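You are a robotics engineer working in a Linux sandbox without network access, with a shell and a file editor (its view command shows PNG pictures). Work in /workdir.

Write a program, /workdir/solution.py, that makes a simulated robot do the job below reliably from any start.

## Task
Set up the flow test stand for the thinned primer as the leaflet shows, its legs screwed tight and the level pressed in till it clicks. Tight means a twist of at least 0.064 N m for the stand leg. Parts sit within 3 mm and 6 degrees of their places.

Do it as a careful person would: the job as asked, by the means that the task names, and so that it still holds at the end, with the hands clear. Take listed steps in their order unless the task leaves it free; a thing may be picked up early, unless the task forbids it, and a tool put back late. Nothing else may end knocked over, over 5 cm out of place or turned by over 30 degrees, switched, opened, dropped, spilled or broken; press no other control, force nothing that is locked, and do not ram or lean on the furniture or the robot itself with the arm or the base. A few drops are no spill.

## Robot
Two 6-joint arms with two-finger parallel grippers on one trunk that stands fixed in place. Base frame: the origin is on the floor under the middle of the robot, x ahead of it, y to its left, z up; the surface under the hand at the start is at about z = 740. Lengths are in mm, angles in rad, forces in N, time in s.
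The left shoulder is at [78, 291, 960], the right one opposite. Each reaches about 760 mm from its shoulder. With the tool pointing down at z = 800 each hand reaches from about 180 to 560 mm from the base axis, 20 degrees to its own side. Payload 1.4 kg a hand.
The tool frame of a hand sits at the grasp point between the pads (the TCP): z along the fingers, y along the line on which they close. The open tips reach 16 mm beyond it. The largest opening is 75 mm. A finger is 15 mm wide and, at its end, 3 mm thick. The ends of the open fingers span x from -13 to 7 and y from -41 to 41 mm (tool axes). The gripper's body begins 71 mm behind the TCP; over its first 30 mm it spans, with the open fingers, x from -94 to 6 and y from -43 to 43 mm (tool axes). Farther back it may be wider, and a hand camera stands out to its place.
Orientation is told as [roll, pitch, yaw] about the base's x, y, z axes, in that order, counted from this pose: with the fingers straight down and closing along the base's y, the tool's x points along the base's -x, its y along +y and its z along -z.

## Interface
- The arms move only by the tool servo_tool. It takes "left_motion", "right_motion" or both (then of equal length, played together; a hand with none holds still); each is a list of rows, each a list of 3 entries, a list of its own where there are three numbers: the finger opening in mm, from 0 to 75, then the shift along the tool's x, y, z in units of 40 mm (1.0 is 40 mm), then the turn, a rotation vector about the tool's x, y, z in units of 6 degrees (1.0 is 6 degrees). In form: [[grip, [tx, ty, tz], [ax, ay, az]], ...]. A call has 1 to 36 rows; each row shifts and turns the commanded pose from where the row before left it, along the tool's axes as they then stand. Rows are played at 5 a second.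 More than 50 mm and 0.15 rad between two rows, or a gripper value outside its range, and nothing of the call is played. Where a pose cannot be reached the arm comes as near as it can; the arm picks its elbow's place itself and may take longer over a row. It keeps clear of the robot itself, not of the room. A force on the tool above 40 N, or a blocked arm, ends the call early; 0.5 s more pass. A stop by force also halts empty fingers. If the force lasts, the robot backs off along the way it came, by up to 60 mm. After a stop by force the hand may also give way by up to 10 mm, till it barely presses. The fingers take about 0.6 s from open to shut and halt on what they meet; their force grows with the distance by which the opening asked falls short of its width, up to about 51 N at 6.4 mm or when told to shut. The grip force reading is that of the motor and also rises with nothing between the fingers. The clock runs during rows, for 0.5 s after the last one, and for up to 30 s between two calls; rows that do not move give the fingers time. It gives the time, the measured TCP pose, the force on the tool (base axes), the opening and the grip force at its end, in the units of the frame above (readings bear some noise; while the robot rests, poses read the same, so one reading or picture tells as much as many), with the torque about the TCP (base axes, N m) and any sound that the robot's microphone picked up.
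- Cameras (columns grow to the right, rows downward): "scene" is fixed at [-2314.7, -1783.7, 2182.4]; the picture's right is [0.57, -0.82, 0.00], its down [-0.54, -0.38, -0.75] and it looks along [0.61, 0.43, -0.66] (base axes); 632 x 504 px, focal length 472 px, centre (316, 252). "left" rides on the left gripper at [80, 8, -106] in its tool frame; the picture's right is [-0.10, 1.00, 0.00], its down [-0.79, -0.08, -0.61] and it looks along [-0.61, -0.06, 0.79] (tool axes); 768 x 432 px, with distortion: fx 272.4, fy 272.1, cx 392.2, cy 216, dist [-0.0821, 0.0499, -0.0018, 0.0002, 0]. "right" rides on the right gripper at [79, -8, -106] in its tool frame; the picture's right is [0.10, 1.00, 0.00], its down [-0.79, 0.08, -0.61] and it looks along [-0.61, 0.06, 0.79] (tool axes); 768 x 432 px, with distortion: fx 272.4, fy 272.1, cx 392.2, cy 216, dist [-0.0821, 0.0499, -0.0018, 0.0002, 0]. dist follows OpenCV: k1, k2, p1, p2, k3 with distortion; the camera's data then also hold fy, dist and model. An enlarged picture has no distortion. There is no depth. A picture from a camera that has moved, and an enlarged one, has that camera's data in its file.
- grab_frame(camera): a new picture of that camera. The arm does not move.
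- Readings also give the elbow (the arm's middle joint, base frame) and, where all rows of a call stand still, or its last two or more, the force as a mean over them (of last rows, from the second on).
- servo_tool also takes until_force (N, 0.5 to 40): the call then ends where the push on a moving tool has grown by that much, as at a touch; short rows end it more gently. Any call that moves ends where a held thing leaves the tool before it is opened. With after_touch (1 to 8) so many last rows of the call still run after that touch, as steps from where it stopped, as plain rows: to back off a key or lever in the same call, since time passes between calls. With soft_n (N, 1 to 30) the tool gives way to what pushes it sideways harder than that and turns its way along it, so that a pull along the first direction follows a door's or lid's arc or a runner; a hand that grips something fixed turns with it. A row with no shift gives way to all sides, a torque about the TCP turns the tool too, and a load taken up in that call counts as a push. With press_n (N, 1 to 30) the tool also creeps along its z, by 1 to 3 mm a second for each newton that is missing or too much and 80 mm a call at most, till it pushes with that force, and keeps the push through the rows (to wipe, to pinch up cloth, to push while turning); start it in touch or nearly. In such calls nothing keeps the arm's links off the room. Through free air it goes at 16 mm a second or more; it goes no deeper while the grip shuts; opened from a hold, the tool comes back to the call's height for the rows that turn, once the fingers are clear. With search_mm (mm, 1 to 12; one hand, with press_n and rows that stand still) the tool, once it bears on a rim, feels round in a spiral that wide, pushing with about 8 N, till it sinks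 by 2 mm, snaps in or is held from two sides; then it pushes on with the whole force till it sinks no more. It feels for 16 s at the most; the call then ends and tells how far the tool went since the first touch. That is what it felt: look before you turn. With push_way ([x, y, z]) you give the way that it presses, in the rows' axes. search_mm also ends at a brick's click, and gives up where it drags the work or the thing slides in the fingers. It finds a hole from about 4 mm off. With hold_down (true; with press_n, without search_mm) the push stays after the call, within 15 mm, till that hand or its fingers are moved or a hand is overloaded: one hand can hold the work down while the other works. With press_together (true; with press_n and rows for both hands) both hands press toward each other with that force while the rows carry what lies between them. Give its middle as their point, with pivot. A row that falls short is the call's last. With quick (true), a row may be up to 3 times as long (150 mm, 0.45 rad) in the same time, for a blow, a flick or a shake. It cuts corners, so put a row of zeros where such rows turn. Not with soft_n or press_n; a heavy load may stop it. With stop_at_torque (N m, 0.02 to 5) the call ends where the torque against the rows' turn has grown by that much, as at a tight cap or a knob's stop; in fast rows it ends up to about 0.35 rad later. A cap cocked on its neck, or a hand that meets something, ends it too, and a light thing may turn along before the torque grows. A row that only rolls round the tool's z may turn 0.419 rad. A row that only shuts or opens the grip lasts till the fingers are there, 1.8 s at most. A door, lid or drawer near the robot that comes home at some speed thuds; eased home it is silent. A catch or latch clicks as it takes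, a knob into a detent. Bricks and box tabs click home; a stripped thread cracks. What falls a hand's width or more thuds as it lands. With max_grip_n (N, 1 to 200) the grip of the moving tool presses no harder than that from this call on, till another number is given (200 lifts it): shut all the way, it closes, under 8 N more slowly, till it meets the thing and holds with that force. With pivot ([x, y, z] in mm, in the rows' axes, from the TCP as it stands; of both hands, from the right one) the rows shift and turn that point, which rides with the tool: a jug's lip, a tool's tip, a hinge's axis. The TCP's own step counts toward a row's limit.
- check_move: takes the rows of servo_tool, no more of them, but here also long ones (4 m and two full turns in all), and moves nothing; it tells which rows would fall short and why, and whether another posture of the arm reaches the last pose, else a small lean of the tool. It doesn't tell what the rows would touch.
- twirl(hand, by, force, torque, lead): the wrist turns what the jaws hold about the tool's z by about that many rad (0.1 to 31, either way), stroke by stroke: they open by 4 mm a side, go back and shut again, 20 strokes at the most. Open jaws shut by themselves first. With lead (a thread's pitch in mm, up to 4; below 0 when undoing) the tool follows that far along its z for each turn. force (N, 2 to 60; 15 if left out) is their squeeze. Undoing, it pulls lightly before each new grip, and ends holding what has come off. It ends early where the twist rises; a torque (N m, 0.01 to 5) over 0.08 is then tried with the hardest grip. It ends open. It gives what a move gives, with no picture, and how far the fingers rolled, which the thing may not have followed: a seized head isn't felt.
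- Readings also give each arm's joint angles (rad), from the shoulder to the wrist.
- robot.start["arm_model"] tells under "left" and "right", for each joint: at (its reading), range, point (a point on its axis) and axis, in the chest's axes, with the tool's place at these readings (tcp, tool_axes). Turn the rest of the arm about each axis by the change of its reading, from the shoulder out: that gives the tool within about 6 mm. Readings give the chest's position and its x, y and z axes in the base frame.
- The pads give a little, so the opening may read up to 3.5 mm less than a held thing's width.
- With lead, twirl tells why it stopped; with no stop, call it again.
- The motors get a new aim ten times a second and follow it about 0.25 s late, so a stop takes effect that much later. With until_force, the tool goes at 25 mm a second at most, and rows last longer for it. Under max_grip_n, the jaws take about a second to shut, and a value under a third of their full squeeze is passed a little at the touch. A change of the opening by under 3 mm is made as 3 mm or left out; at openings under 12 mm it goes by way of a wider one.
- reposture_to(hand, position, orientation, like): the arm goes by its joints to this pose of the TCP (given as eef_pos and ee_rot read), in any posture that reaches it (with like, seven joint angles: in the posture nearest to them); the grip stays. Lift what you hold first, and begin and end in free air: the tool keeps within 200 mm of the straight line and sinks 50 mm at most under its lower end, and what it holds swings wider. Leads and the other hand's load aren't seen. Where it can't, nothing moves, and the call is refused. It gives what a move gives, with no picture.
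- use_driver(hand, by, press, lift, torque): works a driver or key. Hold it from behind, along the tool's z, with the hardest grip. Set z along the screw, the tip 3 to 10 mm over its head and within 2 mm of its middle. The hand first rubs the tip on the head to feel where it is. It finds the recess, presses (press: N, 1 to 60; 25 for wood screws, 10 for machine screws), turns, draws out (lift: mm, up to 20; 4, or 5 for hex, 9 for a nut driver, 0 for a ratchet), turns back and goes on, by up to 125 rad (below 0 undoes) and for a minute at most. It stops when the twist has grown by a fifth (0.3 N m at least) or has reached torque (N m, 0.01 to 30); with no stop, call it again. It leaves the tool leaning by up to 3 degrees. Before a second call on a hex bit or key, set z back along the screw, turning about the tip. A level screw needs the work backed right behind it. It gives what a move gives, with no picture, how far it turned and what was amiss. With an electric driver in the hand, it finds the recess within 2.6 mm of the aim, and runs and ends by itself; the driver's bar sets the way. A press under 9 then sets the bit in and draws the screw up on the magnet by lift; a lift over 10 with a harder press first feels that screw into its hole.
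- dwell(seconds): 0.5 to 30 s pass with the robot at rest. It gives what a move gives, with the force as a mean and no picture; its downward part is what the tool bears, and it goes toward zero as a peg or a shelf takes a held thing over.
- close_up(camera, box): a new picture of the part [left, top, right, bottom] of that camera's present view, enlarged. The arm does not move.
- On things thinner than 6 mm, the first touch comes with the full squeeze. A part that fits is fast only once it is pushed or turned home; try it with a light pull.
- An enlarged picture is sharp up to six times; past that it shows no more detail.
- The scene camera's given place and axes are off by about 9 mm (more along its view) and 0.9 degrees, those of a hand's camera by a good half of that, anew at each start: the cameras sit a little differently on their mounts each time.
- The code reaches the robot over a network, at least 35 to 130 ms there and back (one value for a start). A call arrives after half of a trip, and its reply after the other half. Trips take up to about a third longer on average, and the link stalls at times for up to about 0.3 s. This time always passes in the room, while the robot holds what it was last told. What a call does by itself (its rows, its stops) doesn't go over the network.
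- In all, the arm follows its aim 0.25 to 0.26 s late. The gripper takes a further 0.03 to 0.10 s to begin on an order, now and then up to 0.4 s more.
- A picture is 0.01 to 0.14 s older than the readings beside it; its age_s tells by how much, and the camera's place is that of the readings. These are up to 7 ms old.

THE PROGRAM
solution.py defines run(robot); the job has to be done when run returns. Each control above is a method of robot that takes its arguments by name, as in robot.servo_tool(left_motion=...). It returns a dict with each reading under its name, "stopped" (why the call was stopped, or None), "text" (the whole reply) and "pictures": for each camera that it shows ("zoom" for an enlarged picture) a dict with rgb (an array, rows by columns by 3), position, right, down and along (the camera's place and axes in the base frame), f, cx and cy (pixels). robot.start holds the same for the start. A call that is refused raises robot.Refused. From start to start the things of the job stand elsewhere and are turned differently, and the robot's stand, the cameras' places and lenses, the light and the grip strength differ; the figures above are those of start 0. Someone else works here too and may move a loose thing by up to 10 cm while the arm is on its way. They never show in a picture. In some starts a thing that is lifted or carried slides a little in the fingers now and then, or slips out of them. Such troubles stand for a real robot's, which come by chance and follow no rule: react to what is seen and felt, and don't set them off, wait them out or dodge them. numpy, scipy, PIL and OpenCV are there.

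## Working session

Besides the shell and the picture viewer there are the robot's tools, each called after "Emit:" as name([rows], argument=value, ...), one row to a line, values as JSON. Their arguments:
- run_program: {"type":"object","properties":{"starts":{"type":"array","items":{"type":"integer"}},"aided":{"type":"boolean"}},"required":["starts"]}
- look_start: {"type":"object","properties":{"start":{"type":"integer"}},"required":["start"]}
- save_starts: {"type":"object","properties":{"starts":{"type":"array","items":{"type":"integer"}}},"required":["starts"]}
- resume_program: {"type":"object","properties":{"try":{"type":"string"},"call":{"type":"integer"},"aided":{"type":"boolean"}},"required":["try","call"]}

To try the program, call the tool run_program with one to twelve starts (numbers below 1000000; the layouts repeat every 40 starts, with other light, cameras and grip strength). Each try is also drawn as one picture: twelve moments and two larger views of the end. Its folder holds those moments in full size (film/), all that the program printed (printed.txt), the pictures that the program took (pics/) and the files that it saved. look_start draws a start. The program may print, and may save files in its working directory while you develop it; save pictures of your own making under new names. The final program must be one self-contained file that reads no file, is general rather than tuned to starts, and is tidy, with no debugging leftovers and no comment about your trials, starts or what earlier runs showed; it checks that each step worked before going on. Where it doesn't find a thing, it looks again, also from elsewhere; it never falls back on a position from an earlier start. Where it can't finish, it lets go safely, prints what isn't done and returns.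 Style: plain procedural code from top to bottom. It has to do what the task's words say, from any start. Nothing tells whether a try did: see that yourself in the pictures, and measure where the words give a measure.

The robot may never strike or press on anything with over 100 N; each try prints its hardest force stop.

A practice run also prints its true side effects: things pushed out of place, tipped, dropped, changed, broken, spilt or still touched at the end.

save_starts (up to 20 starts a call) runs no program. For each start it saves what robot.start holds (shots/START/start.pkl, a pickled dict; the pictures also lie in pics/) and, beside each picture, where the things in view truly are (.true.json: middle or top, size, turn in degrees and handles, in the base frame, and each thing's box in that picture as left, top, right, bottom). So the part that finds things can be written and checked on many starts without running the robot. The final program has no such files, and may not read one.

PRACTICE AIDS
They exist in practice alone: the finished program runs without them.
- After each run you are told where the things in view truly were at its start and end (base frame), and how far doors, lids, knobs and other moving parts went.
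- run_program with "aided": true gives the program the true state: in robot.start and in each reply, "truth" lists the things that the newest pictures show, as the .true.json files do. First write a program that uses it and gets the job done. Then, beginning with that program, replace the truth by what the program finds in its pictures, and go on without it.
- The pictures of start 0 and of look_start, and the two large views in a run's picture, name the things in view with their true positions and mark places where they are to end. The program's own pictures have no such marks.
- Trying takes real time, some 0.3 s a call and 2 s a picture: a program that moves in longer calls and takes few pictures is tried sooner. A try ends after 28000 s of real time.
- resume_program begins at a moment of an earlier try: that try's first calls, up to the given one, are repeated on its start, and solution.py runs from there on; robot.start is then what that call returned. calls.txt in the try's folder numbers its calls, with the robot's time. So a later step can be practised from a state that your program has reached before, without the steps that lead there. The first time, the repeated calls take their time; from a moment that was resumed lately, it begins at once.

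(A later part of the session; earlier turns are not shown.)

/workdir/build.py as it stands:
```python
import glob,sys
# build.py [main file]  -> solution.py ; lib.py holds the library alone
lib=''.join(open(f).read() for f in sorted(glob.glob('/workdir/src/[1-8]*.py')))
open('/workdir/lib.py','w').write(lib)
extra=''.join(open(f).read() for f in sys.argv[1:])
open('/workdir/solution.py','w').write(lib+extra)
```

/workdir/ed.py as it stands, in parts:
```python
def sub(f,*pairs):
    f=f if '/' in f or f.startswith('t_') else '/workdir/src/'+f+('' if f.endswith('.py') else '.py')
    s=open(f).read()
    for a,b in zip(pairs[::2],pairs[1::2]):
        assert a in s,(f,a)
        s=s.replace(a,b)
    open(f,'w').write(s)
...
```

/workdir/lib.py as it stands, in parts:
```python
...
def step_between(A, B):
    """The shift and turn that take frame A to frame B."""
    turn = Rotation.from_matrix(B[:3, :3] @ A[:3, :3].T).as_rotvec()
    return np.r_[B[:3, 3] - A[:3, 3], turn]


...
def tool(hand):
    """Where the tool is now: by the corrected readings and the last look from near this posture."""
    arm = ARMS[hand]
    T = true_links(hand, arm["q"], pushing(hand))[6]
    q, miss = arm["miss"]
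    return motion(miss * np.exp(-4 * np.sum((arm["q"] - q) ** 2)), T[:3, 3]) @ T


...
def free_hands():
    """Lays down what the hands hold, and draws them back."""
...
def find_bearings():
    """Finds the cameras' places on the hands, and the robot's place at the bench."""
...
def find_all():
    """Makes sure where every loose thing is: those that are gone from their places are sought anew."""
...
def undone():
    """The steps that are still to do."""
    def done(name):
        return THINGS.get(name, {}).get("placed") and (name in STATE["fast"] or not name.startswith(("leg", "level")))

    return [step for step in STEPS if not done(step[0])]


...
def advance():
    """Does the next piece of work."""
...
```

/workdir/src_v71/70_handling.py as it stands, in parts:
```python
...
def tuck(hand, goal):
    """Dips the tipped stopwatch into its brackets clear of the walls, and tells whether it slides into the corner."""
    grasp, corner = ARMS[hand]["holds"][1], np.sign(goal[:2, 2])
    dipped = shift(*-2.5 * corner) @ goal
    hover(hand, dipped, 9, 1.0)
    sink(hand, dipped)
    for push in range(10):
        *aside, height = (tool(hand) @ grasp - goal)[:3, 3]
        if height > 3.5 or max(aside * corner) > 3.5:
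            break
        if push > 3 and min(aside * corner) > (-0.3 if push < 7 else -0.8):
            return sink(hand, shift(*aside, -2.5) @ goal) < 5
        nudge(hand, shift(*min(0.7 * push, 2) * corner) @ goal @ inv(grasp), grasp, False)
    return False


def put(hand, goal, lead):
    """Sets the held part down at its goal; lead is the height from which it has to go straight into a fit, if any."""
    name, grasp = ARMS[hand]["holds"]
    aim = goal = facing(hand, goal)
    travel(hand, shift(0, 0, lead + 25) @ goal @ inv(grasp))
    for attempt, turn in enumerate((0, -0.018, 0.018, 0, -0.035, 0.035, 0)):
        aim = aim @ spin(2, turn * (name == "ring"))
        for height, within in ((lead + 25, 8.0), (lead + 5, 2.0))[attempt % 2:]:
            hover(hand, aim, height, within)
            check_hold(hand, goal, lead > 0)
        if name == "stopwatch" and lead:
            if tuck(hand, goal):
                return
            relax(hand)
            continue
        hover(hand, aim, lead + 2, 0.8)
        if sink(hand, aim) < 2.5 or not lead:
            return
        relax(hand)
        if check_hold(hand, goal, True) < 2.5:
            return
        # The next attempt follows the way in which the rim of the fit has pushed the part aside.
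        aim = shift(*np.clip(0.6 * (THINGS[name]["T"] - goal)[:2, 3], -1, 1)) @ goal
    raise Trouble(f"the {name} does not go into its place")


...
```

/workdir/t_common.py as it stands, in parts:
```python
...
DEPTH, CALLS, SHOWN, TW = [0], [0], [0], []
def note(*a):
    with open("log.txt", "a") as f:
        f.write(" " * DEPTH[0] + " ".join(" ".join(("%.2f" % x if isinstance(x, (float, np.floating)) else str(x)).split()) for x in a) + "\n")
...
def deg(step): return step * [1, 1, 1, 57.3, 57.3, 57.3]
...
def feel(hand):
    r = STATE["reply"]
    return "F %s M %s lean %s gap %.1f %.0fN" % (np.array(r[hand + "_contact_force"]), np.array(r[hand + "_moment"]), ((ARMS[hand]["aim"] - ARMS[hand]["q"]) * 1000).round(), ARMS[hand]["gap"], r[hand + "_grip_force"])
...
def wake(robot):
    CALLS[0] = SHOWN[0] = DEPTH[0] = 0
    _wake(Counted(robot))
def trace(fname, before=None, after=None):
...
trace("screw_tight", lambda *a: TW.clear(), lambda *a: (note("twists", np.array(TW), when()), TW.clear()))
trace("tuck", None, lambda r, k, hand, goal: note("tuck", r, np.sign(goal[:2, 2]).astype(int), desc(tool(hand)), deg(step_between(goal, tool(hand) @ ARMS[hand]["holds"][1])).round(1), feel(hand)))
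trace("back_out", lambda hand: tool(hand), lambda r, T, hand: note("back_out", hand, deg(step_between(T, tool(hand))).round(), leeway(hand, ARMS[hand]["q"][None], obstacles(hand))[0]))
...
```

```bash
cd /workdir; cmp solution.py solution_v71.py && echo same; ls runs/071_start79 | head -20; for d in runs/071_start*; do echo "## $d: printed=[$(cat $d/printed.txt | head -c 300)] calls=$(wc -l < $d/calls.txt)"; done; head -5 runs/071_start79/calls.txt | cut -c1-300
```

```text
same
calls.txt
film
film.png
pics
printed.txt
solution.py
## runs/071_start70: printed=[] calls=855
## runs/071_start71: printed=[] calls=746
## runs/071_start72: printed=[] calls=610
## runs/071_start73: printed=[] calls=697
## runs/071_start74: printed=[] calls=623
## runs/071_start75: printed=[] calls=635
## runs/071_start76: printed=[] calls=921
## runs/071_start77: printed=[] calls=736
## runs/071_start78: printed=[] calls=685
## runs/071_start79: printed=[] calls=1932
1 2.2 s servo_tool
2 2.2 s close_up
3 3.9 s servo_tool
4 6.1 s servo_tool
5 6.1 s close_up
```

```bash
cd /workdir; for d in runs/071_start*; do echo "## $d"; grep -iE "stop|snap|click|thud|left the|blocked|heard" $d/calls.txt | cut -c1-220 | head -30; done
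```

```text
## runs/071_start70
## runs/071_start71
## runs/071_start72
## runs/071_start73
## runs/071_start74
## runs/071_start75
## runs/071_start76
## runs/071_start77
## runs/071_start78
## runs/071_start79
```

```bash
cd /workdir; ls runs/071_start79/pics | wc -l; ls runs/071_start79/pics | head -20; python3 - <<'E'
import glob,re
for d in sorted(glob.glob('runs/071_start*')):
    L=[l.split() for l in open(d+'/calls.txt')]
    # surveys: runs of grab_frame without close_up in between
    out=[];n=0
    for l in L:
        if l[3]=='grab_frame':
            if n==0: first=l
            n+=1
        elif l[3]=='close_up':
            if n>=7: out.append('c%s/t%d'%(first[0],float(first[1])))
            n=0
    print(d,out)
E
```

```text
618
000_left.json
000_left.png
000_right.json
000_right.png
000_scene.json
000_scene.png
002_zoom.json
002_zoom.png
006_zoom.json
006_zoom.png
008_zoom.json
008_zoom.png
009_zoom.json
009_zoom.png
014_zoom.json
014_zoom.png
016_zoom.json
016_zoom.png
018_zoom.json
018_zoom.png
runs/071_start70 []
runs/071_start71 []
runs/071_start72 []
runs/071_start73 []
runs/071_start74 []
runs/071_start75 []
runs/071_start76 []
runs/071_start77 []
runs/071_start78 []
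runs/071_start79 []
```

View /workdir/runs/071_start79/film.png

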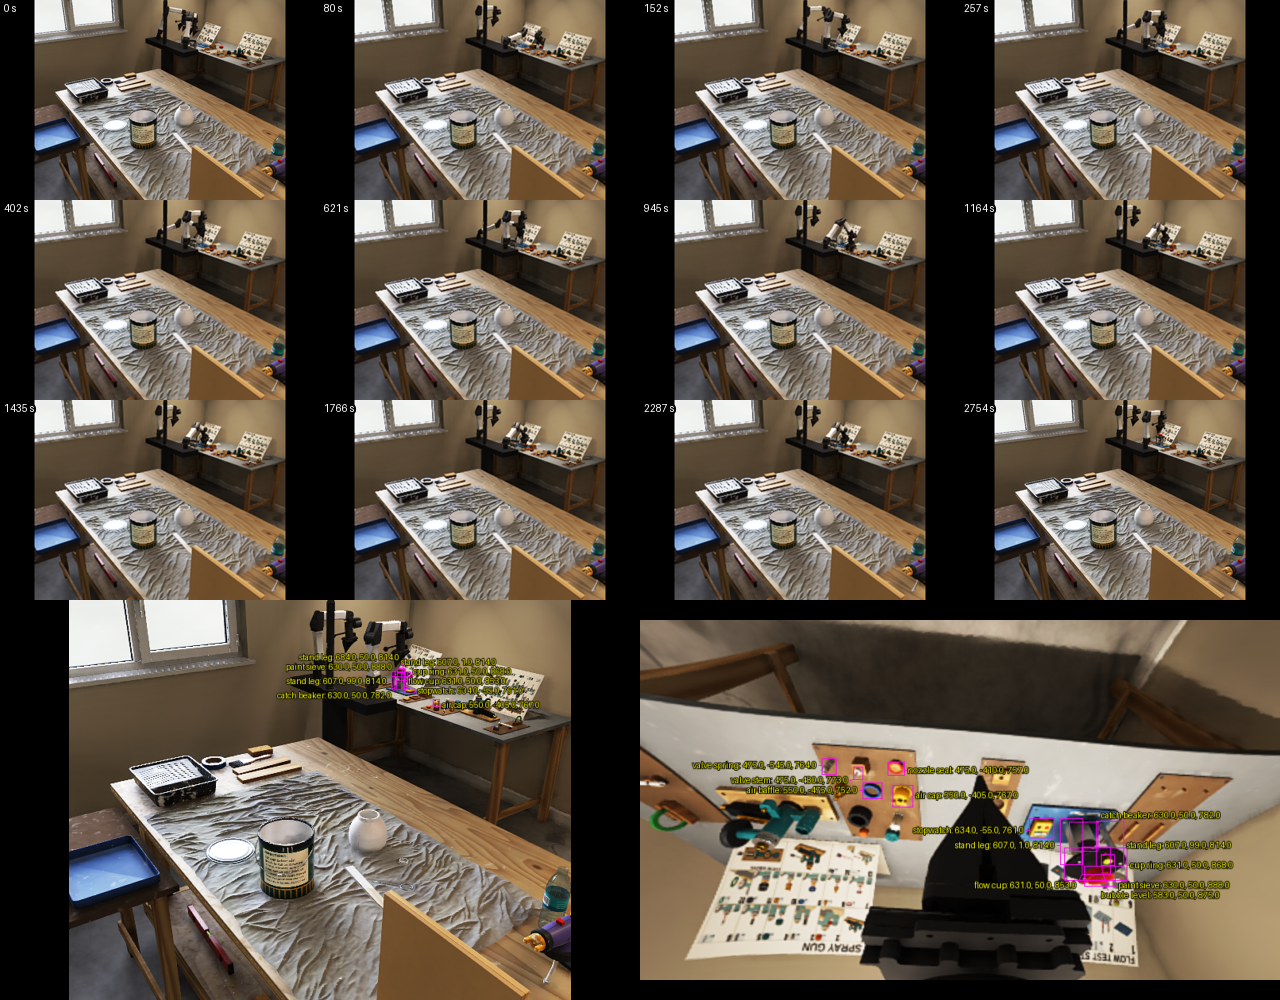

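```bash
cd /workdir; awk '{print $4}' runs/071_start79/calls.txt | sort | uniq -c; sed -n 8,32p runs/071_start79/calls.txt; ls runs/071_start79/pics/*.png | sed 's/.*\///' | tr '\n' ' ' | cut -c1-5000; cat runs/071_start79/pics/014_zoom.json | head -c 700
```

```text
    306 close_up
   1626 servo_tool
8 7.9 s close_up
9 10.0 s servo_tool
10 10.9 s servo_tool
11 11.9 s servo_tool
12 12.0 s close_up
13 13.3 s servo_tool
14 13.3 s close_up
15 15.7 s servo_tool
16 15.7 s close_up
17 18.1 s servo_tool
18 18.1 s close_up
19 20.6 s servo_tool
20 20.7 s close_up
21 23.2 s servo_tool
22 23.3 s close_up
23 26.1 s servo_tool
24 26.1 s close_up
25 28.9 s servo_tool
26 28.9 s close_up
27 31.3 s servo_tool
28 31.3 s close_up
29 33.6 s servo_tool
30 33.7 s close_up
31 66.1 s servo_tool
32 68.5 s servo_tool
000_left.png 000_right.png 000_scene.png 002_zoom.png 006_zoom.png 008_zoom.png 009_zoom.png 014_zoom.png 016_zoom.png 018_zoom.png 021_zoom.png 023_zoom.png 026_zoom.png 028_zoom.png 031_zoom.png 033_zoom.png 035_zoom.png 042_zoom.png 043_zoom.png 060_zoom.png 061_zoom.png 066_zoom.png 067_zoom.png 084_zoom.png 085_zoom.png 091_zoom.png 093_zoom.png 095_zoom.png 098_zoom.png 100_zoom.png 1012_zoom.png 1013_zoom.png 1015_zoom.png 1016_zoom.png 102_zoom.png 1050_zoom.png 1051_zoom.png 105_zoom.png 1074_zoom.png 1075_zoom.png 1077_zoom.png 1078_zoom.png 107_zoom.png 1098_zoom.png 1099_zoom.png 109_zoom.png 1101_zoom.png 1102_zoom.png 1113_zoom.png 1115_zoom.png 1117_zoom.png 1119_zoom.png 111_zoom.png 1121_zoom.png 1123_zoom.png 1125_zoom.png 1127_zoom.png 1129_zoom.png 1131_zoom.png 1136_zoom.png 1137_zoom.png 1145_zoom.png 1146_zoom.png 1152_zoom.png 1153_zoom.png 1178_zoom.png 1179_zoom.png 117_zoom.png 118_zoom.png 1198_zoom.png 1199_zoom.png 1202_zoom.png 1203_zoom.png 1226_zoom.png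 1227_zoom.png 122_zoom.png 123_zoom.png 1247_zoom.png 1248_zoom.png 1250_zoom.png 1251_zoom.png 1267_zoom.png 1268_zoom.png 1289_zoom.png 128_zoom.png 1290_zoom.png 1293_zoom.png 1294_zoom.png 129_zoom.png 1320_zoom.png 1321_zoom.png 1323_zoom.png 1324_zoom.png 1338_zoom.png 1340_zoom.png 1342_zoom.png 1344_zoom.png 1346_zoom.png 1348_zoom.png 1350_zoom.png 1352_zoom.png 1354_zoom.png 1356_zoom.png 1361_zoom.png 1362_zoom.png 1370_zoom.png 1371_zoom.png 1373_zoom.png 1374_zoom.png 1406_zoom.png 1407_zoom.png 141_zoom.png 1423_zoom.png 1424_zoom.png 1427_zoom.png 1428_zoom.png 142_zoom.png 1444_zoom.png 1445_zoom.png 144_zoom.png 145_zoom.png 1466_zoom.png 1467_zoom.png 1469_zoom.png 1470_zoom.png 1498_zoom.png 1499_zoom.png 1525_zoom.png 1526_zoom.png 1530_zoom.png 1531_zoom.png 1551_zoom.png 1552_zoom.png 1554_zoom.png 1555_zoom.png 1567_zoom.png 1569_zoom.png 1571_zoom.png 1573_zoom.png 1575_zoom.png 1578_zoom.png 1580_zoom.png 1582_zoom.png 1584_zoom.png 1586_zoom.png 1591_zoom.png 1592_zoom.png 1600_zoom.png 1601_zoom.png 1605_zoom.png 1606_zoom.png 161_zoom.png 162_zoom.png 1636_zoom.png 1637_zoom.png 165_zoom.png 166_zoom.png 1674_zoom.png 1675_zoom.png 1684_zoom.png 1685_zoom.png 1705_zoom.png 1706_zoom.png 1710_zoom.png 1711_zoom.png 1719_zoom.png 1720_zoom.png 1722_zoom.png 1723_zoom.png 1738_zoom.png 1739_zoom.png 1743_zoom.png 1744_zoom.png 1758_zoom.png 1759_zoom.png 1762_zoom.png 1763_zoom.png 1785_zoom.png 1786_zoom.png 1790_zoom.png 1791_zoom.png 1801_zoom.png 1802_zoom.png 1804_zoom.png 1805_zoom.png 1822_zoom.png 1823_zoom.png 1827_zoom.png 1828_zoom.png 1850_zoom.png 1851_zoom.png 1852_zoom.png 1853_zoom.png 1857_zoom.png 1858_zoom.png 1873_zoom.png 1874_zoom.png 1877_zoom.png 1878_zoom.png 1917_zoom.png 1918_zoom.png 1922_zoom.png 1923_zoom.png 1933_zoom.png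 1934_zoom.png 1936_zoom.png 1937_zoom.png 1952_zoom.png 1953_zoom.png 1957_zoom.png 1958_zoom.png 1967_zoom.png 1968_zoom.png 1971_zoom.png 1972_zoom.png 1986_zoom.png 1987_zoom.png 1991_zoom.png 1992_zoom.png 1995_zoom.png 1996_zoom.png 2000_zoom.png 2001_zoom.png 345_zoom.png 346_zoom.png 351_zoom.png 352_zoom.png 361_zoom.png 362_zoom.png 365_zoom.png 366_zoom.png 383_zoom.png 384_zoom.png 387_zoom.png 388_zoom.png 469_zoom.png 470_zoom.png 474_zoom.png 475_zoom.png 484_zoom.png 485_zoom.png 488_zoom.png 489_zoom.png 504_zoom.png 505_zoom.png 508_zoom.png 509_zoom.png 572_zoom.png 573_zoom.png 577_zoom.png 578_zoom.png 590_zoom.png 591_zoom.png 594_zoom.png 595_zoom.png 608_zoom.png 609_zoom.png 613_zoom.png 614_zoom.png 623_zoom.png 624_zoom.png 628_zoom.png 629_zoom.png 663_zoom.png 664_zoom.png 693_zoom.png 694_zoom.png 697_zoom.png 698_zoom.png 729_zoom.png 730_zoom.png 753_zoom.png 754_zoom.png 762_zoom.png 763_zoom.png 779_zoom.png 780_zoom.png 806_zoom.png 807_zoom.png 811_zoom.png 812_zoom.png 838_zoom.png 839_zoom.png 842_zoom.png 843_zoom.png 864_zoom.png 867_zoom.png 869_zoom.png 871_zoom.png 873_zoom.png 875_zoom.png 877_zoom.png 879_zoom.png 881_zoom.png 883_zoom.png 888_zoom.png 889_zoom.png 902_zoom.png 903_zoom.png 907_zoom.png 908_zoom.png 944_zoom.png 945_zoom.png 967_zoom.png 968_zoom.png 970_zoom.png 971_zoom.png 989_zoom.png 990_zoom.png 
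{"position": [263.9, 145.2, 1134.6], "right": [0.2872, 0.9572, 0.036], "down": [0.4964, -0.1808, 0.8491], "along": [0.8193, -0.2259, -0.527], "f": 265.0, "cx": 389.7, "cy": 216.5, "age_s": 0.042}
```

```bash
cd /workdir; cat > m79.py <<'E'
import sys,glob,cv2,numpy as np,os
d=sys.argv[1]; a,b=int(sys.argv[2]),int(sys.argv[3])
ids=sorted(int(os.path.basename(f).split('_')[0]) for f in glob.glob(d+'/pics/*_zoom.png'))
first=[i for i in ids if i+1 in ids and i-1 not in ids and a<=i<=b]
ims=[]
for i in first:
    im=cv2.imread('%s/pics/%03d_zoom.png'%(d,i))[::-1,::-1]
    im=np.ascontiguousarray(cv2.resize((255*(im/255)**.7).astype(np.uint8),(256,144),interpolation=cv2.INTER_AREA))
    cv2.putText(im,str(i),(4,16),0,.55,(0,0,255),2); ims.append(im)
while len(ims)%6: ims.append(0*ims[0])
cv2.imwrite('v/a.png',np.vstack([np.hstack(ims[i:i+6]) for i in range(0,len(ims),6)]))
print(len(first))
E
python3 m79.py runs/071_start79 570 1300
```

```text
45
```

View /workdir/v/a.png

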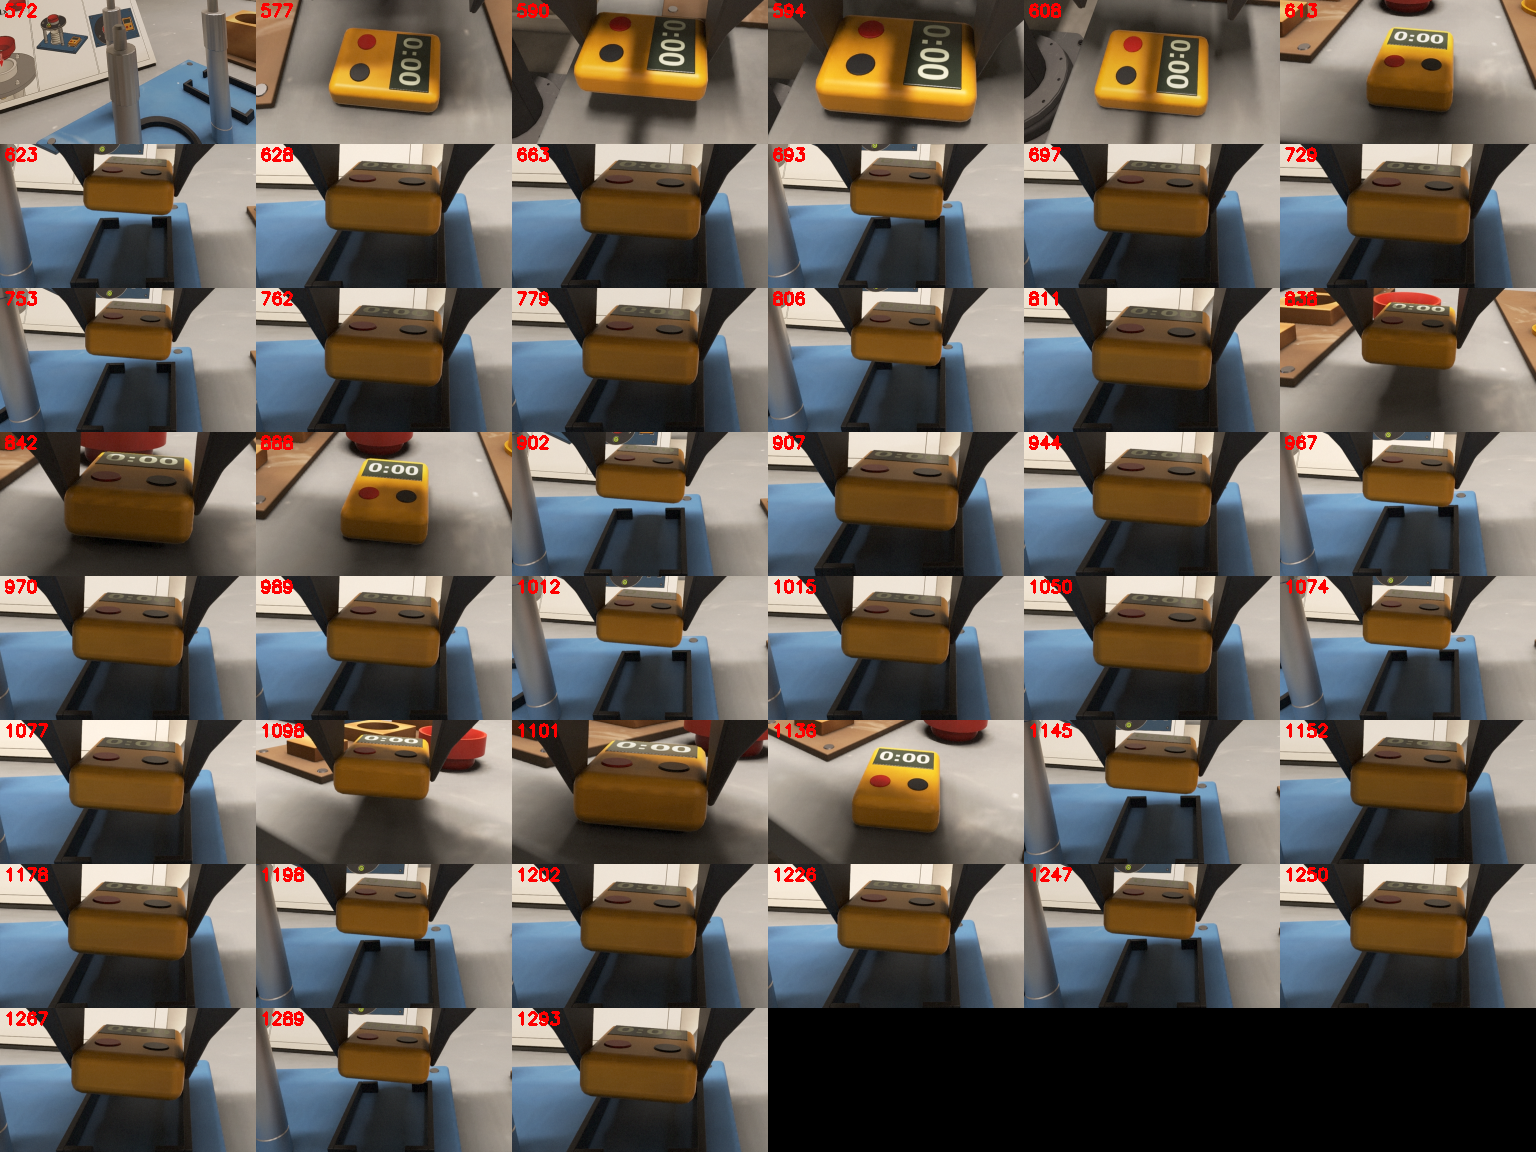

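```bash
cd /workdir; for d in runs/06[4-9]_start* runs/070_start*; do [ -f $d/log.txt ] && echo -n "$(basename $d):$(grep -c 'tuck False' $d/log.txt) "; done; echo; for d in runs/069_start* runs/070_start199; do echo "## $d"; grep -E "tuck|held stopwatch|inspect stopwatch" $d/log.txt | tail -7 | cut -c1-170; done; grep -n "BRACKETS\|^WATCH" src/20_drawings.py; sed -n '/^BRACKETS/,+0p;/bracket/,+3p' src/20_drawings.py
```

```text
064_start100:0 064_start101:0 064_start102:0 064_start103:1 064_start104:0 064_start105:0 064_start106:0 064_start107:0 064_start108:0 064_start109:0 065_start109:0 065_start80:0 065_start81:0 065_start82:0 065_start83:0 065_start84:0 065_start85:0 065_start86:0 065_start87:0 065_start88:0 066_start89:0 066_start90:0 066_start91:0 066_start92:0 066_start93:0 066_start94:0 066_start95:0 066_start96:1 066_start97:0 066_start98:0 066_start99:0 068_start39:0 069_start119:0 069_start159:0 069_start39:0 070_start110:0 070_start111:0 070_start112:0 070_start113:0 070_start114:0 070_start115:0 070_start116:0 070_start117:0 070_start118:0 070_start199:0 
## runs/069_start119
   held stopwatch 0.58 moved [-0. 0. 0. -0.2 -0.1 0. ] (-189.5 -348.6 5.0 t0 h-0) pic 24
   inspect stopwatch [0.6 0.57] (-188.8 -349.9 0.1 t0 h0) moved [ 0.3 -0.3 0.1 0.1 0. 0. ] pic 25
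   inspect stopwatch [0.6 0.59] (-187.6 -350.4 0.1 t0 h0) moved [ 1.2 -0.4 0.1 -0.1 -0.1 -0.1] pic 26
   held stopwatch 0.47 moved [-0.5 -0. 0.3 0. -0.7 -0.5] (7.3 -110.5 50.7 t8 h0) pic 27
   held stopwatch 0.46 moved [ 0.1 -0. -0.1 -0. 0.2 -0. ] (6.8 -106.8 31.3 t9 h0) pic 28
   tuck True [ 1 -1] p35 h0 [ 0.7 0.2 -1.4 0.7 -0.2 0.1] F [-3.1 0.2 0.5] M [-0.02 -0.02 0.01] lean [-13. 25. -15. -11. -27. -4.] gap 43.0 24N
   inspect stopwatch [0.59 0.56] (2.2 -105.2 15.0 t1 h-0) moved [-2.9 -0.1 3. 0.1 0.9 -0.1] pic 29
## runs/069_start159
   held stopwatch 0.60 moved [-0. 0. -0.1 -0.2 -0.2 -0. ] (-190.6 -350.1 4.9 t0 h0) pic 24
   inspect stopwatch [0.61 0.6 ] (-188.5 -349.5 0.0 t0 h0) moved [-0.1 -0.3 0. 0.1 0. -0. ] pic 25
   inspect stopwatch [0.64 0.63] (-186.9 -349.9 0.1 t0 h-0) moved [ 1.6 -0.4 0.1 -0.1 -0. -0.1] pic 26
   held stopwatch 0.48 moved [-2.6 -0.2 1.7 0.2 -0.3 0.6] (8.7 -108.9 51.1 t8 h-0) pic 27
   held stopwatch 0.49 moved [-0. -0. -0.1 0.1 0.1 -0.1] (5.6 -108.0 28.1 t9 h0) pic 28
   tuck True [ 1 -1] p34 h0 [ 1.1 1.1 -3.2 0.2 0.2 0.2] F [-2.7 -1.2 -0.5] M [ 0.05 -0.02 0. ] lean [ 1. 17. 8. 8. -12. -4.] gap 43.2 24N
   inspect stopwatch [0.63 0.57] (2.6 -106.3 14.4 t1 h1) moved [-2.5 -1.2 2.4 -0. 0.7 0.6] pic 29
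## runs/069_start39
   held stopwatch 0.58 moved [ 0.1 0. -0. -0.1 -0.5 0.2] (-190.6 -349.5 4.1 t1 h-0) pic 20
   inspect stopwatch [0.63 0.62] (-189.5 -350.8 0.1 t0 h0) moved [-0.3 -0.1 0.1 0.1 -0. 0.2] pic 21
   inspect stopwatch [0.63 0.61] (-188.0 -351.3 0.1 t0 h0) moved [ 1.6 -0.4 0.1 -0.1 -0.1 -0.1] pic 22
   held stopwatch 0.50 moved [ 0.9 -0.3 -1.1 0.3 -0.8 -0.3] (3.9 -108.4 52.5 t7 h0) pic 23
   held stopwatch 0.49 moved [-0.7 0.1 0.8 -0.1 0.2 0.1] (6.7 -108.5 30.9 t9 h0) pic 24
   tuck True [ 1 -1] p34 h0 [ 0.2 0.2 -2.1 0.4 0.1 0.3] F [-2.8 0.3 3.6] M [-0.07 -0.03 -0.02] lean [-10. 21. 4. -23. -20. -4.] gap 43.0 25N
   inspect stopwatch [0.61 0.52] (6.1 -104.7 14.7 t0 h-1) moved [ 1. 0.4 2.7 0.3 -0. -0.9] pic 25
## runs/070_start199
   held stopwatch 0.61 moved [-0. 0.1 -0. -0.1 -0.2 -0. ] (-189.3 -350.2 5.8 t0 h1) pic 29
   inspect stopwatch [0.63 0.63] (-188.7 -350.1 -0.0 t0 h-0) moved [ 0.1 0.2 -0. 0. 0. 0.1] pic 30
   inspect stopwatch [0.68 0.63] (-187.0 -350.7 0.1 t0 h-0) moved [ 1.7 -0.7 0.1 -0. -0.1 -0. ] pic 31
   held stopwatch 0.53 moved [-2.3 0. 1.6 -0.2 -0. -0.1] (6.5 -105.9 50.7 t8 h1) pic 32
   held stopwatch 0.52 moved [ 0.6 0.1 -0.5 -0. -0.2 -0.2] (4.1 -107.5 29.0 t8 h1) pic 33
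   tuck True [ 1 -1] p34 h0 [ 1.5 0.3 -2.6 0.4 0.1 0.2] F [-4.4 -0.4 2.1] M [-0.02 -0.08 -0.01] lean [-11. 20. -8. -12. -15. -10.] gap 43.2 24N
   inspect stopwatch [0.63 0.6 ] (5.3 -104.0 12.0 t0 h-0) moved [ 0.2 1.1 0. 0.3 -0.1 -0.3] pic 34
8:BRACKETS = (5.1, -105.1)
60:WATCH = [hull([(sx * (30 - a), sy * (22 - b), 8.5 + sz * (8.5 - c))
BRACKETS = (5.1, -105.1)
```

```bash
cd /workdir; cat > t_tuck.py <<'E'

TUCK = []
_tuck = tuck
def tuck(hand, goal):
    TUCK[:] = [goal]
    try:
        return _tuck(hand, goal)
    finally:
        TUCK.clear()
def _nudge_after(r, k, hand, aim, point, *a):
    if TUCK:
        note("  step aim", ((aim @ point) - TUCK[0])[:3, 3].round(1), "at", deg(step_between(TUCK[0], tool(hand) @ point)).round(1), feel(hand), "c%d" % CALLS[0])
trace("nudge", None, _nudge_after)
E
python3 build.py t_common.py t_tuck.py; cat src/20_drawings.py | sed -n 1,50p
```

```text
# ---------------------------------------------------------------- drawings of the bench and the parts

PLATE_TOP, TRAY_TOP = 12.0, 6.0
STUDS = [(54.0, 0.0), (-22.82, 48.94), (-22.82, -48.94)]
SOCKET = (-48.0, 0.0)
BRACKETS = (5.1, -105.1)
LEG_PEGS, RING_REST = [(-150, 140), (-150, 190), (-150, 240)], (10, 190)


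def board(x0, x1, y0, y1, low, top, screw_inset, screw_top):
    """A board that is screwed to the bench at its corners."""
    return [block(x0, x1, y0, y1, low, top)] + [
        disc(3.3, screw_top, x, y)
        for x in (x0 + screw_inset[0], x1 - screw_inset[0])
        for y in (y0 + screw_inset[1], y1 - screw_inset[1])]


def holder(x, half, top, bore):
    return [block(x - half, x + half, -240 - half, -240 + half, TRAY_TOP, top, bore=bore),
            disc(bore, top, x, -240), disc(bore, TRAY_TOP, x, -240)]


BASE_PLATE = (
    board(-64.6, 79.5, -144.5, 79.5, 1.5, 11.1, (10.55, 11.5), 13.15)
    + [turned([(31.8, 12), (31.8, 19), (29, 19), (27, 17.15), (27, 12)])]
    + [turned([(3, 12), (3, 22.7), (2, 24.2), (0, 24.2)], x, y) for x, y in STUDS]
    + [block(-28.73, 39.02, y, y + 2.7, 12, 19.9) for y in (-131.02, -81.98)]
    + [block(x, x + 2.7, y, y + 11, 12, 19.9) for x in (-28.73, 36.32) for y in (-128.32, -92.98)])
LEG_TRAY = board(-185, 80, 110, 270, 1, 5.9, (8, 8), 7.15)
RESTS = [block(-30, 50, y - 4, y + 4, 6, 18, False) for y in (154, 226)] + [rod(3, 11, 15, *peg) for peg in LEG_PEGS]
HOLDER_STRIP = (board(-185, 80, -285, -195, 1, 5.9, (8, 8), 7.15)
                + holder(30, 32.7, 58, 25.7) + holder(-70, 29, 20, 22) + holder(-150, 17.7, 18, 4.6))
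GUN_TRAY = board(-190, 115, -625, -420, 1, 5.9, (8, 8), 7.15)
BENCH_TOP = (-238, 445, -420, 440)
ROOM = [block(-238, 445, -1500, 440, -60, 0, False),
        block(-900, 500, 440, 500, -60, 900, False),
        block(445, 500, -1500, 440, -60, 900, False)]
SPRAY_GUN = [block(-180, 105, -615, -432, 0, 62, False),
             block(-180, 350, -1200, -630, 0, 280, False),
             block(125, 350, -1000, -510, 0, 280, False)]
CHEST = [block(-200, 164, -420, 420, 835, 880, False), block(-200, 115, -110, 110, 300, 835, False),
         rod(70, 880, 970, 60, 300), rod(70, 880, 970, 60, -300), rod(60, 880, 1500)]
SHEET = [(-97.5, 210, 1), (-97.5, -210, 1), (36.5, -210, 266), (36.5, 210, 266)]
LEAFLET = [hull(SHEET + [(96.5, 210, 0), (96.5, -210, 0)], [(SHEET[i - 1], SHEET[i]) for i in range(4)]),
           block(-113, -97, -212, 212, 0, 0.6, False)]

LEG = [turned([(0, 13), (3.4, 13), (3.4, 0), (8, 0), (8, 13), (8, 80.8), (9, 80.8), (9, 110), (4, 110), (4, 122.5),
               (2.5, 124), (0, 124)])]
```

```bash
cd /workdir; cat > t_watchonly.py <<'E'

def run(robot):
    wake(robot)
    find_bearings()
    find_all()
    for _ in range(20):
        if undone()[0][0] == "beaker":
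            break
        try:
            advance()
        except Trouble as why:
            free_hands()
            if "does not go into" in str(why):
                break
            find_all()
E
python3 build.py t_common.py t_tuck.py t_watchonly.py
```

```text
(no output)
```

Emit:
run_program(starts=[79], aided=true)

```text
start 79: the program ran to its end; ended at 992 s after 595 calls; force stops 0; side effects: none; picture: runs/072_start79/film.png
truly, at the start (base frame, mm): catch beaker middle [500.0, 77.0, 770.0], turned -67.0 degrees; cup ring middle [640.0, 240.0, 763.0], turned -90.0 degrees; flow cup middle [465.0, -28.0, 773.0], turned 52.0 degrees; paint sieve middle [774.0, -245.0, 754.0], turned -175.0 degrees; stopwatch middle [461.0, -298.0, 749.0], turned 171.0 degrees; stand leg middle [480.0, 290.0, 808.0], turned -90.0 degrees; stand leg middle [480.0, 240.0, 808.0], turned -90.0 degrees; stand leg middle [480.0, 190.0, 808.0], turned -90.0 degrees; bubble level middle [425.0, 49.0, 750.0], turned -61.0 degrees; nozzle seal middle [475.0, -410.0, 757.0], turned -90.0 degrees; air cap middle [550.0, -405.0, 767.0], turned -90.0 degrees
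truly, at the end (base frame, mm): catch beaker middle [500.0, 77.0, 770.0], turned -67.0 degrees; cup ring middle [640.0, 240.0, 763.0], turned -90.0 degrees; flow cup middle [465.0, -28.0, 773.0], turned 52.0 degrees; paint sieve middle [443.0, -100.0, 754.0], turned -154.0 degrees; stopwatch middle [635.0, -55.0, 761.0], turned -91.0 degrees; stand leg middle [607.0, 99.0, 814.0], turned -120.0 degrees; stand leg middle [607.0, 1.0, 814.0], turned -105.0 degrees; stand leg middle [684.0, 50.0, 814.0], turned -105.0 degrees; bubble level middle [425.0, 49.0, 750.0], turned -61.0 degrees; leaflet middle [882.0, 121.0, 873.0], turned -102.0 degrees; air cap middle [550.0, -405.0, 767.0], turned -90.0 degrees; air filter middle [635.0, -425.0, 767.0], turned -90.0 degrees; filter cover middle [710.0, -450.0, 756.0], turned -90.0 degrees; valve stem middle [475.0, -480.0, 773.0], turned -90.0 degrees
```

```bash
cd /workdir; sed -n '/take stopwatch/,$p' runs/072_start79/log.txt | cut -c1-190 | tail -40
```

```text
== checkpoint stopwatch c539 t920 mem 331
  take stopwatch right 44 p40 h0 grip at [-23. 0. 23.] final c540 t925
   inspect stopwatch [0.6 0.58] (-187.4 -350.0 0.1 t0 h0) moved [ 1.5 -0.4 0.1 -0.1 0. -0.1] pic 22
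  took F [-1.1 -0.2 -0.7] M [ 0.01 0.01 -0.03] lean [ -4. -12. -9. 3. -1. -2.] gap 43.1 24N
   put (6.3 -106.4 19.6 t9 h0) p35 h0 c554 t947
   held stopwatch 0.46 moved [ 1.6 -0.1 -2.1 0. -0.5 -0.9] (3.2 -107.7 50.7 t7 h1) pic 23
   held stopwatch 0.43 moved [-0.5 -0. 0.3 0.1 -0.2 -0. ] (6.8 -107.9 28.7 t9 h0) pic 24
    step aim [-2.5 2.5 9. ] at [-2.9 1.1 7.2 -0.2 0.5 0.3] F [ 0.6 -0.3 -0.3] M [-0.02 -0.01 -0.04] lean [ 5. -14. 3. 5. 5. 6.] gap 43.1 24N c563
    step aim [-2.5 2.5 9. ] at [-5.8 1.2 6.3 -0.4 1. 0.3] F [-1.1 0.1 -0.6] M [-0.01 -0.05 0.01] lean [ 5. -16. 3. -7. 5. 7.] gap 43.1 23N c564
    step aim [-2.5 2.5 9. ] at [-0.8 3.1 12.9 -0.2 0. 0.2] F [ 0.1 -0.7 -0.8] M [-0.01 0.05 0.02] lean [ 4. -16. 5. -13. -0. 8.] gap 43.1 24N c565
    step aim [-2.5 2.5 9. ] at [ 0.1 5.2 12.4 0. -0.4 0.2] F [ 0.1 0.4 -1.5] M [-0.02 0.02 0.02] lean [ 2. 11. 4. 1. 1. 8.] gap 43.1 24N c566
    step aim [-2.5 2.5 9. ] at [-4.8 2.2 6.6 -0.4 0.7 0. ] F [0.3 0. 0.8] M [0.04 0.01 0.02] lean [-3. 11. 1. 4. 1. 7.] gap 43.1 24N c567
    step aim [-2.5 2.5 9. ] at [-3.2 3.6 8.4 -0.2 0.3 0.1] F [-1.9 -0.7 -0.2] M [0.01 0.03 0. ] lean [-4. -7. -4. -7. 1. 7.] gap 43.1 24N c568
    step aim [-2.5 2.5 9. ] at [-2.2 3.3 9.7 -0.1 0.2 0. ] F [-0.4 -0.6 -1. ] M [0. 0. 0.01] lean [-5. -7. -2. -7. 1. 7.] gap 43.1 24N c569
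     step aim [-2.5 2.5 6.7] at [-1.7 3. 9.9 -0.1 0.1 -0. ] F [-0.8 -0.1 -0.6] M [0. 0.01 0.02] lean [-6. 11. 6. -8. 1. 8.] gap 43.1 24N c570
     step aim [-2.5 2.5 6.9] at [-3.3 1.6 6.6 -0.3 0.5 -0.1] F [-3.5 -2.4 -0.1] M [-0.02 -0.01 0.02] lean [ -5. 12. 4. -11. 1. 8.] gap 43.1 24N c571
     step aim [-2.5 2.5 3.6] at [-0.4 2.9 5.7 -0. -0. -0.1] F [-2.7 -0.9 -1. ] M [ 0.02 -0.01 0.04] lean [-4. 12. -2. -6. 2. 9.] gap 43.1 24N c572
     step aim [-2.5 2.5 2.7] at [-2.1 1.1 3.6 -0.2 0.5 -0.1] F [ 0.1 -0.1 0. ] M [-0.04 0. 0.01] lean [-3. 12. 10. -2. -0. 9.] gap 43.1 23N c573
     step aim [-2.5 2.5 0.6] at [-2.9 2. 1. -0.3 0.7 -0.2] F [-0.8 -0.4 1.6] M [-0.03 0.02 0.03] lean [ 2. 11. 14. -13. 2. 7.] gap 43.1 24N c574
     step aim [-2.5 2.5 -1.5] at [-0.9 2.5 0.7 -0.1 0.3 -0.2] F [ 0.1 -0.4 0.7] M [-0.01 -0.02 0.02] lean [ 3. 16. 10. -5. 2. 6.] gap 43.1 24N c575
     step aim [-2.5 2.5 -1.5] at [-1. 2.3 -0.9 -0.2 0.2 -0.3] F [-0.5 -0.3 1. ] M [-0.03 -0.04 0.02] lean [ 3. 16. 8. 2. 4. 5.] gap 43.1 24N c576
    sink -0.91 in 7 [ 1.5 -0.2 -0.9 -0.2 0.2 -0.3] F [-0.5 -0.3 1. ] M [-0.03 -0.04 0.02] lean [ 3. 16. 8. 2. 4. 5.] gap 43.1 24N
    step aim [0. 0. 0.] at [-1.2 1.6 -1.2 -0.5 0.2 0. ] F [0.4 0.8 0. ] M [-0.03 -0.03 -0.02] lean [-7. -8. 9. 0. 5. 1.] gap 43.1 23N c577
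    step aim [ 0.7 -0.7 0. ] at [-0.7 0.8 -1.2 -0.4 0.1 -0.1] F [-0.3 0.3 0.1] M [-0.04 0. -0.02] lean [-10. -7. 5. -2. 7. 0.] gap 43.1 24N c578
    step aim [ 1.4 -1.4 0. ] at [-0.9 0.6 -1.3 0.2 0.5 0.1] F [-2.7 -0.2 1.1] M [-0.05 -0.06 -0.04] lean [-10. -8. -7. -7. -5. -1.] gap 43.1 23N c579
    step aim [ 2. -2. 0.] at [-0.8 0.4 -1.2 0.2 0.5 0.2] F [-1.5 0.5 -1.1] M [-0.01 0.04 0. ] lean [-15. -8. -8. -12. -7. -4.] gap 43.1 24N c580
    step aim [ 2. -2. 0.] at [-0.6 -0.2 -1. 0.2 0.6 0.3] F [-0.6 2. -0.2] M [-0.01 0.03 0. ] lean [-17. -8. -9. -16. -13. -4.] gap 43.1 23N c581
    step aim [ 2. -2. 0.] at [-0.7 -0.4 -1. 0.3 0.6 0.3] F [-2.2 2.1 0.3] M [0.03 0.03 0.02] lean [-20. -7. -12. -21. -19. -5.] gap 43.1 24N c582
    step aim [ 2. -2. 0.] at [-0.2 -0.8 2.4 0.5 0.9 0.4] F [-3.3 -0.4 -0.8] M [0.02 0.02 0.02] lean [-20. -6. -1. -42. -29. -5.] gap 43.1 24N c583
     step aim [-0.2 -0.8 -0.6] at [-0. 0.3 2.4 0.1 0.5 0.3] F [-1.6 0.7 -0.2] M [ 0. 0.05 -0.02] lean [ 0. 12. -0. -44. -23. -4.] gap 43.1 24N c584
     step aim [-0.2 -0.8 -0.6] at [-0.4 0. -0.7 -0.2 0.3 0.2] F [-1.1 1. -0.7] M [0. 0.07 0.04] lean [ -1. 16. -7. -31. -20. -3.] gap 43.1 23N c585
     step aim [-0.2 -0.8 -3.7] at [-0.9 1.1 -0.9 -0.2 0.3 0.4] F [-2.7 -0.2 0.8] M [-0.02 -0.02 -0.01] lean [ -4. 21. -7. -35. -20. 5.] gap 43.1 24N c586
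     step aim [-0.2 -0.8 -3.9] at [-0.6 1.1 -1.3 -0.1 0.3 0.1] F [-1.7 0. 2.3] M [-0.07 -0.06 -0.01] lean [ -7. 26. -8. -37. -20. 2.] gap 43.1 23N c587
     step aim [-0.2 -0.8 -4. ] at [-0.7 0.8 -2. -0.2 0.3 0.1] F [-5.6 -0.8 3.4] M [-0.06 -0.03 -0.08] lean [-10. 29. -7. -40. -18. 2.] gap 43.1 24N c588
     step aim [-0.2 -0.8 -4. ] at [-0.7 0.8 -1.9 -0.2 0.3 0. ] F [-5.2 0.1 3.2] M [-0.1 -0.04 -0.07] lean [-13. 33. -7. -42. -19. 1.] gap 43.1 24N c589
    sink 0.60 in 6 [-0.6 1.6 0.6 -0.2 0.3 0. ] F [-5.2 0.1 3.2] M [-0.1 -0.04 -0.07] lean [-13. 33. -7. -42. -19. 1.] gap 43.1 24N
   tuck True [ 1 -1] p34 h-1 [-0.7 0.8 -1.9 -0.2 0.3 0. ] F [-5.2 0.1 3.2] M [-0.1 -0.04 -0.07] lean [-13. 33. -7. -42. -19. 1.] gap 43.1 24N
   inspect stopwatch [0.58 0.58] (6.1 -105.1 12.1 t0 h-0) moved [ 1. 0. 0.1 0.2 -0. -0.5] pic 25
== checkpoint stopwatch c595 t992 mem 331
== checkpoint beaker c595 t992 mem 331
```

```bash
cd /workdir; awk 'NR>=596 && NR<=745{printf "%s:%.1f%s ", $1, $2-p, ($4=="close_up"?"P":"")} {p=$2}' runs/071_start79/calls.txt; echo; cat > solution.py <<'E'
def run(robot):
    r = robot.start
    print({k: r[k] for k in r if k.startswith("right_") and "joint" not in k})
    r = robot.grab_frame(camera="right")
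    print([t for t in r["truth"] if "stopwatch" in str(t)])
    robot.close_up(camera="right", box=[232, 130, 552, 310])
    robot.servo_tool(right_motion=[[53, [0, 0, 0], [0, 0, 0]]] * 6)
    r = robot.grab_frame(camera="right")
    print([t for t in r["truth"] if "stopwatch" in str(t)])
E
```

```text
596:1.0 597:1.6 598:1.8 599:1.5 600:1.6 601:1.6 602:1.5 603:1.6 604:1.6 605:1.0 606:0.9 607:1.8 608:1.6 609:1.5 610:1.6 611:0.1P 612:0.0P 613:2.3 614:0.9 615:1.0 616:1.0 617:1.0 618:0.9 619:1.6 620:1.6 621:1.0 622:0.9 623:1.0 624:1.0 625:1.0 626:0.9 627:1.1 628:1.0 629:0.9 630:1.6 631:1.8 632:1.5 633:1.6 634:1.6 635:1.5 636:1.6 637:1.6 638:1.0 639:0.9 640:2.2 641:0.1P 642:0.0P 643:2.6 644:1.0 645:0.0P 646:0.1P 647:2.2 648:1.6 649:1.0 650:0.9 651:1.0 652:1.0 653:1.1 654:0.9 655:1.0 656:1.0 657:0.9 658:1.0 659:1.0 660:0.9 661:1.0 662:1.0 663:1.0 664:1.5 665:1.8 666:1.6 667:1.5 668:1.6 669:1.6 670:1.6 671:0.9 672:1.0 673:1.0 674:1.7 675:1.6 676:0.1P 677:0.1P 678:1.6 679:1.0 680:0.9 681:1.0 682:1.0 683:0.9 684:1.0 685:1.0 686:1.0 687:1.0 688:1.6 689:1.6 690:1.5 691:1.6 692:1.7 693:1.6 694:1.5 695:1.6 696:1.0 697:0.9 698:1.0 699:2.2 700:0.0P 701:0.1P 702:2.6 703:1.6 704:1.5 705:1.6 706:1.6 707:0.9 708:0.1P 709:0.1P 710:2.2 711:1.0 712:0.9 713:1.0 714:1.0 715:0.9 716:1.6 717:1.0 718:1.0 719:0.9 720:1.0 721:0.8 722:1.5 723:1.6 724:1.1 725:0.0P 726:0.1P 727:2.3 728:1.5 729:1.0 730:1.0 731:1.0 732:1.5 733:1.0 734:1.6 735:0.9 736:1.0 737:1.0 738:0.9 739:1.0 740:1.0 741:1.6 742:1.5 743:1.6 744:1.6 745:1.6 
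```

Emit:
resume_program(try="071_start79", call=637, aided=true)

```text
start 79: the program ran to its end; ended at 1085 s after 4 calls; force stops 0; side effects: none; picture: runs/073_start79/film.png
truly, at the start (base frame, mm): catch beaker middle [500.0, 77.0, 770.0], turned -67.0 degrees; cup ring middle [640.0, 240.0, 763.0], turned -90.0 degrees; flow cup middle [465.0, -28.0, 773.0], turned 52.0 degrees; paint sieve middle [774.0, -245.0, 754.0], turned -175.0 degrees; stopwatch middle [461.0, -298.0, 749.0], turned 171.0 degrees; stand leg middle [480.0, 290.0, 808.0], turned -90.0 degrees; stand leg middle [480.0, 240.0, 808.0], turned -90.0 degrees; stand leg middle [480.0, 190.0, 808.0], turned -90.0 degrees; bubble level middle [425.0, 49.0, 750.0], turned -61.0 degrees; nozzle seal middle [475.0, -410.0, 757.0], turned -90.0 degrees; air cap middle [550.0, -405.0, 767.0], turned -90.0 degrees
truly, at the end (base frame, mm): catch beaker middle [500.0, 77.0, 770.0], turned -67.0 degrees; cup ring middle [640.0, 240.0, 763.0], turned -90.0 degrees; flow cup middle [465.0, -28.0, 773.0], turned 52.0 degrees; paint sieve middle [553.0, -278.0, 754.0], turned 66.0 degrees; stopwatch middle [636.0, -55.0, 761.0], turned -91.0 degrees; stand leg middle [607.0, 99.0, 814.0], turned -120.0 degrees; stand leg middle [607.0, 1.0, 814.0], turned -105.0 degrees; stand leg middle [684.0, 50.0, 814.0], turned -105.0 degrees; bubble level middle [425.0, 49.0, 750.0], turned -61.0 degrees; leaflet middle [882.0, 121.0, 873.0], turned -102.0 degrees; air cap middle [550.0, -405.0, 767.0], turned -90.0 degrees; air filter middle [635.0, -425.0, 767.0], turned -90.0 degrees; filter cover middle [710.0, -450.0, 756.0], turned -90.0 degrees; valve stem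 middle [475.0, -480.0, 773.0], turned -90.0 degrees; ring nut middle [635.0, -520.0, 760.0], turned -90.0 degrees
{'right_eef_pos': [620.8, -56.7, 789.2], 'right_ee_rot': [0.141, -0.599, -0.007], 'right_contact_force': [-12.8, -1.1, 7.1], 'right_moment': [0.15, -0.01, -0.22], 'right_finger_gap': 43.1, 'right_grip_force': 24.2, 'right_elbow': [300.0, -195.1, 1066.0]}
[{'name': 'stopwatch', 'centre': [636.0, -54.0, 769.0], 'size': [44.0, 60.0, 18.0], 'yaw': -89.0, 'tilt': 10, 'foot_top_z': [754.0, 785.0]}]
[{'name': 'stopwatch', 'centre': [636.0, -55.0, 761.0], 'size': [44.0, 60.0, 18.0], 'yaw': -91.0, 'tilt': 0, 'foot_top_z': [752.0, 770.0]}]
```

```bash
cd /workdir; python3 - <<'E'
from ed import *
sub('70_handling','def tuck(hand, goal):','def tuck(hand, goal, latitude):',
 'min(aside * corner) > (-0.3 if push < 7 else -0.8):','min(aside * corner) > (-0.3 if push < 7 else -latitude):',
 'if tuck(hand, goal):','if tuck(hand, goal, 0.8 + 0.6 * attempt):')
sub('t_common.py','lambda r, k, hand, goal: note("tuck"','lambda r, k, hand, goal, *a: note("tuck"')
sub('t_tuck.py','def tuck(hand, goal):','def tuck(hand, goal, *a):','_tuck(hand, goal)','_tuck(hand, goal, *a)')
E
python3 build.py t_common.py; diff src_v71/70_handling.py src/70_handling.py
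python3 - <<'E'
import glob
for d in sorted(glob.glob('/workdir/runs/071_start*')):
    L=[l.split() for l in open(d+'/calls.txt')]
    P=[int(l[0]) for l in L if l[3]=='close_up']
    single=[p for p in P if p+1 not in P and p-1 not in P]
    groups=[]
    for p in single:
        if groups and p-groups[-1][-1]<=5: groups[-1].append(p)
        else: groups.append([p])
    print(d[-7:],[g[0] for g in groups if len(g)>=6])
E
```

```text
179c179
< def tuck(hand, goal):
---
> def tuck(hand, goal, latitude):
189c189
<         if push > 3 and min(aside * corner) > (-0.3 if push < 7 else -0.8):
---
>         if push > 3 and min(aside * corner) > (-0.3 if push < 7 else -latitude):
206c206
<             if tuck(hand, goal):
---
>             if tuck(hand, goal, 0.8 + 0.6 * attempt):
start70 [12, 51, 231, 450, 497, 773]
start71 [12]
start72 [12]
start73 [12]
start74 [12]
start75 [12, 214]
start76 [12, 55, 115, 147, 201, 790]
start77 [12, 43, 391]
start78 [12]
start79 [12, 75, 809, 1053, 1275, 1502]
```

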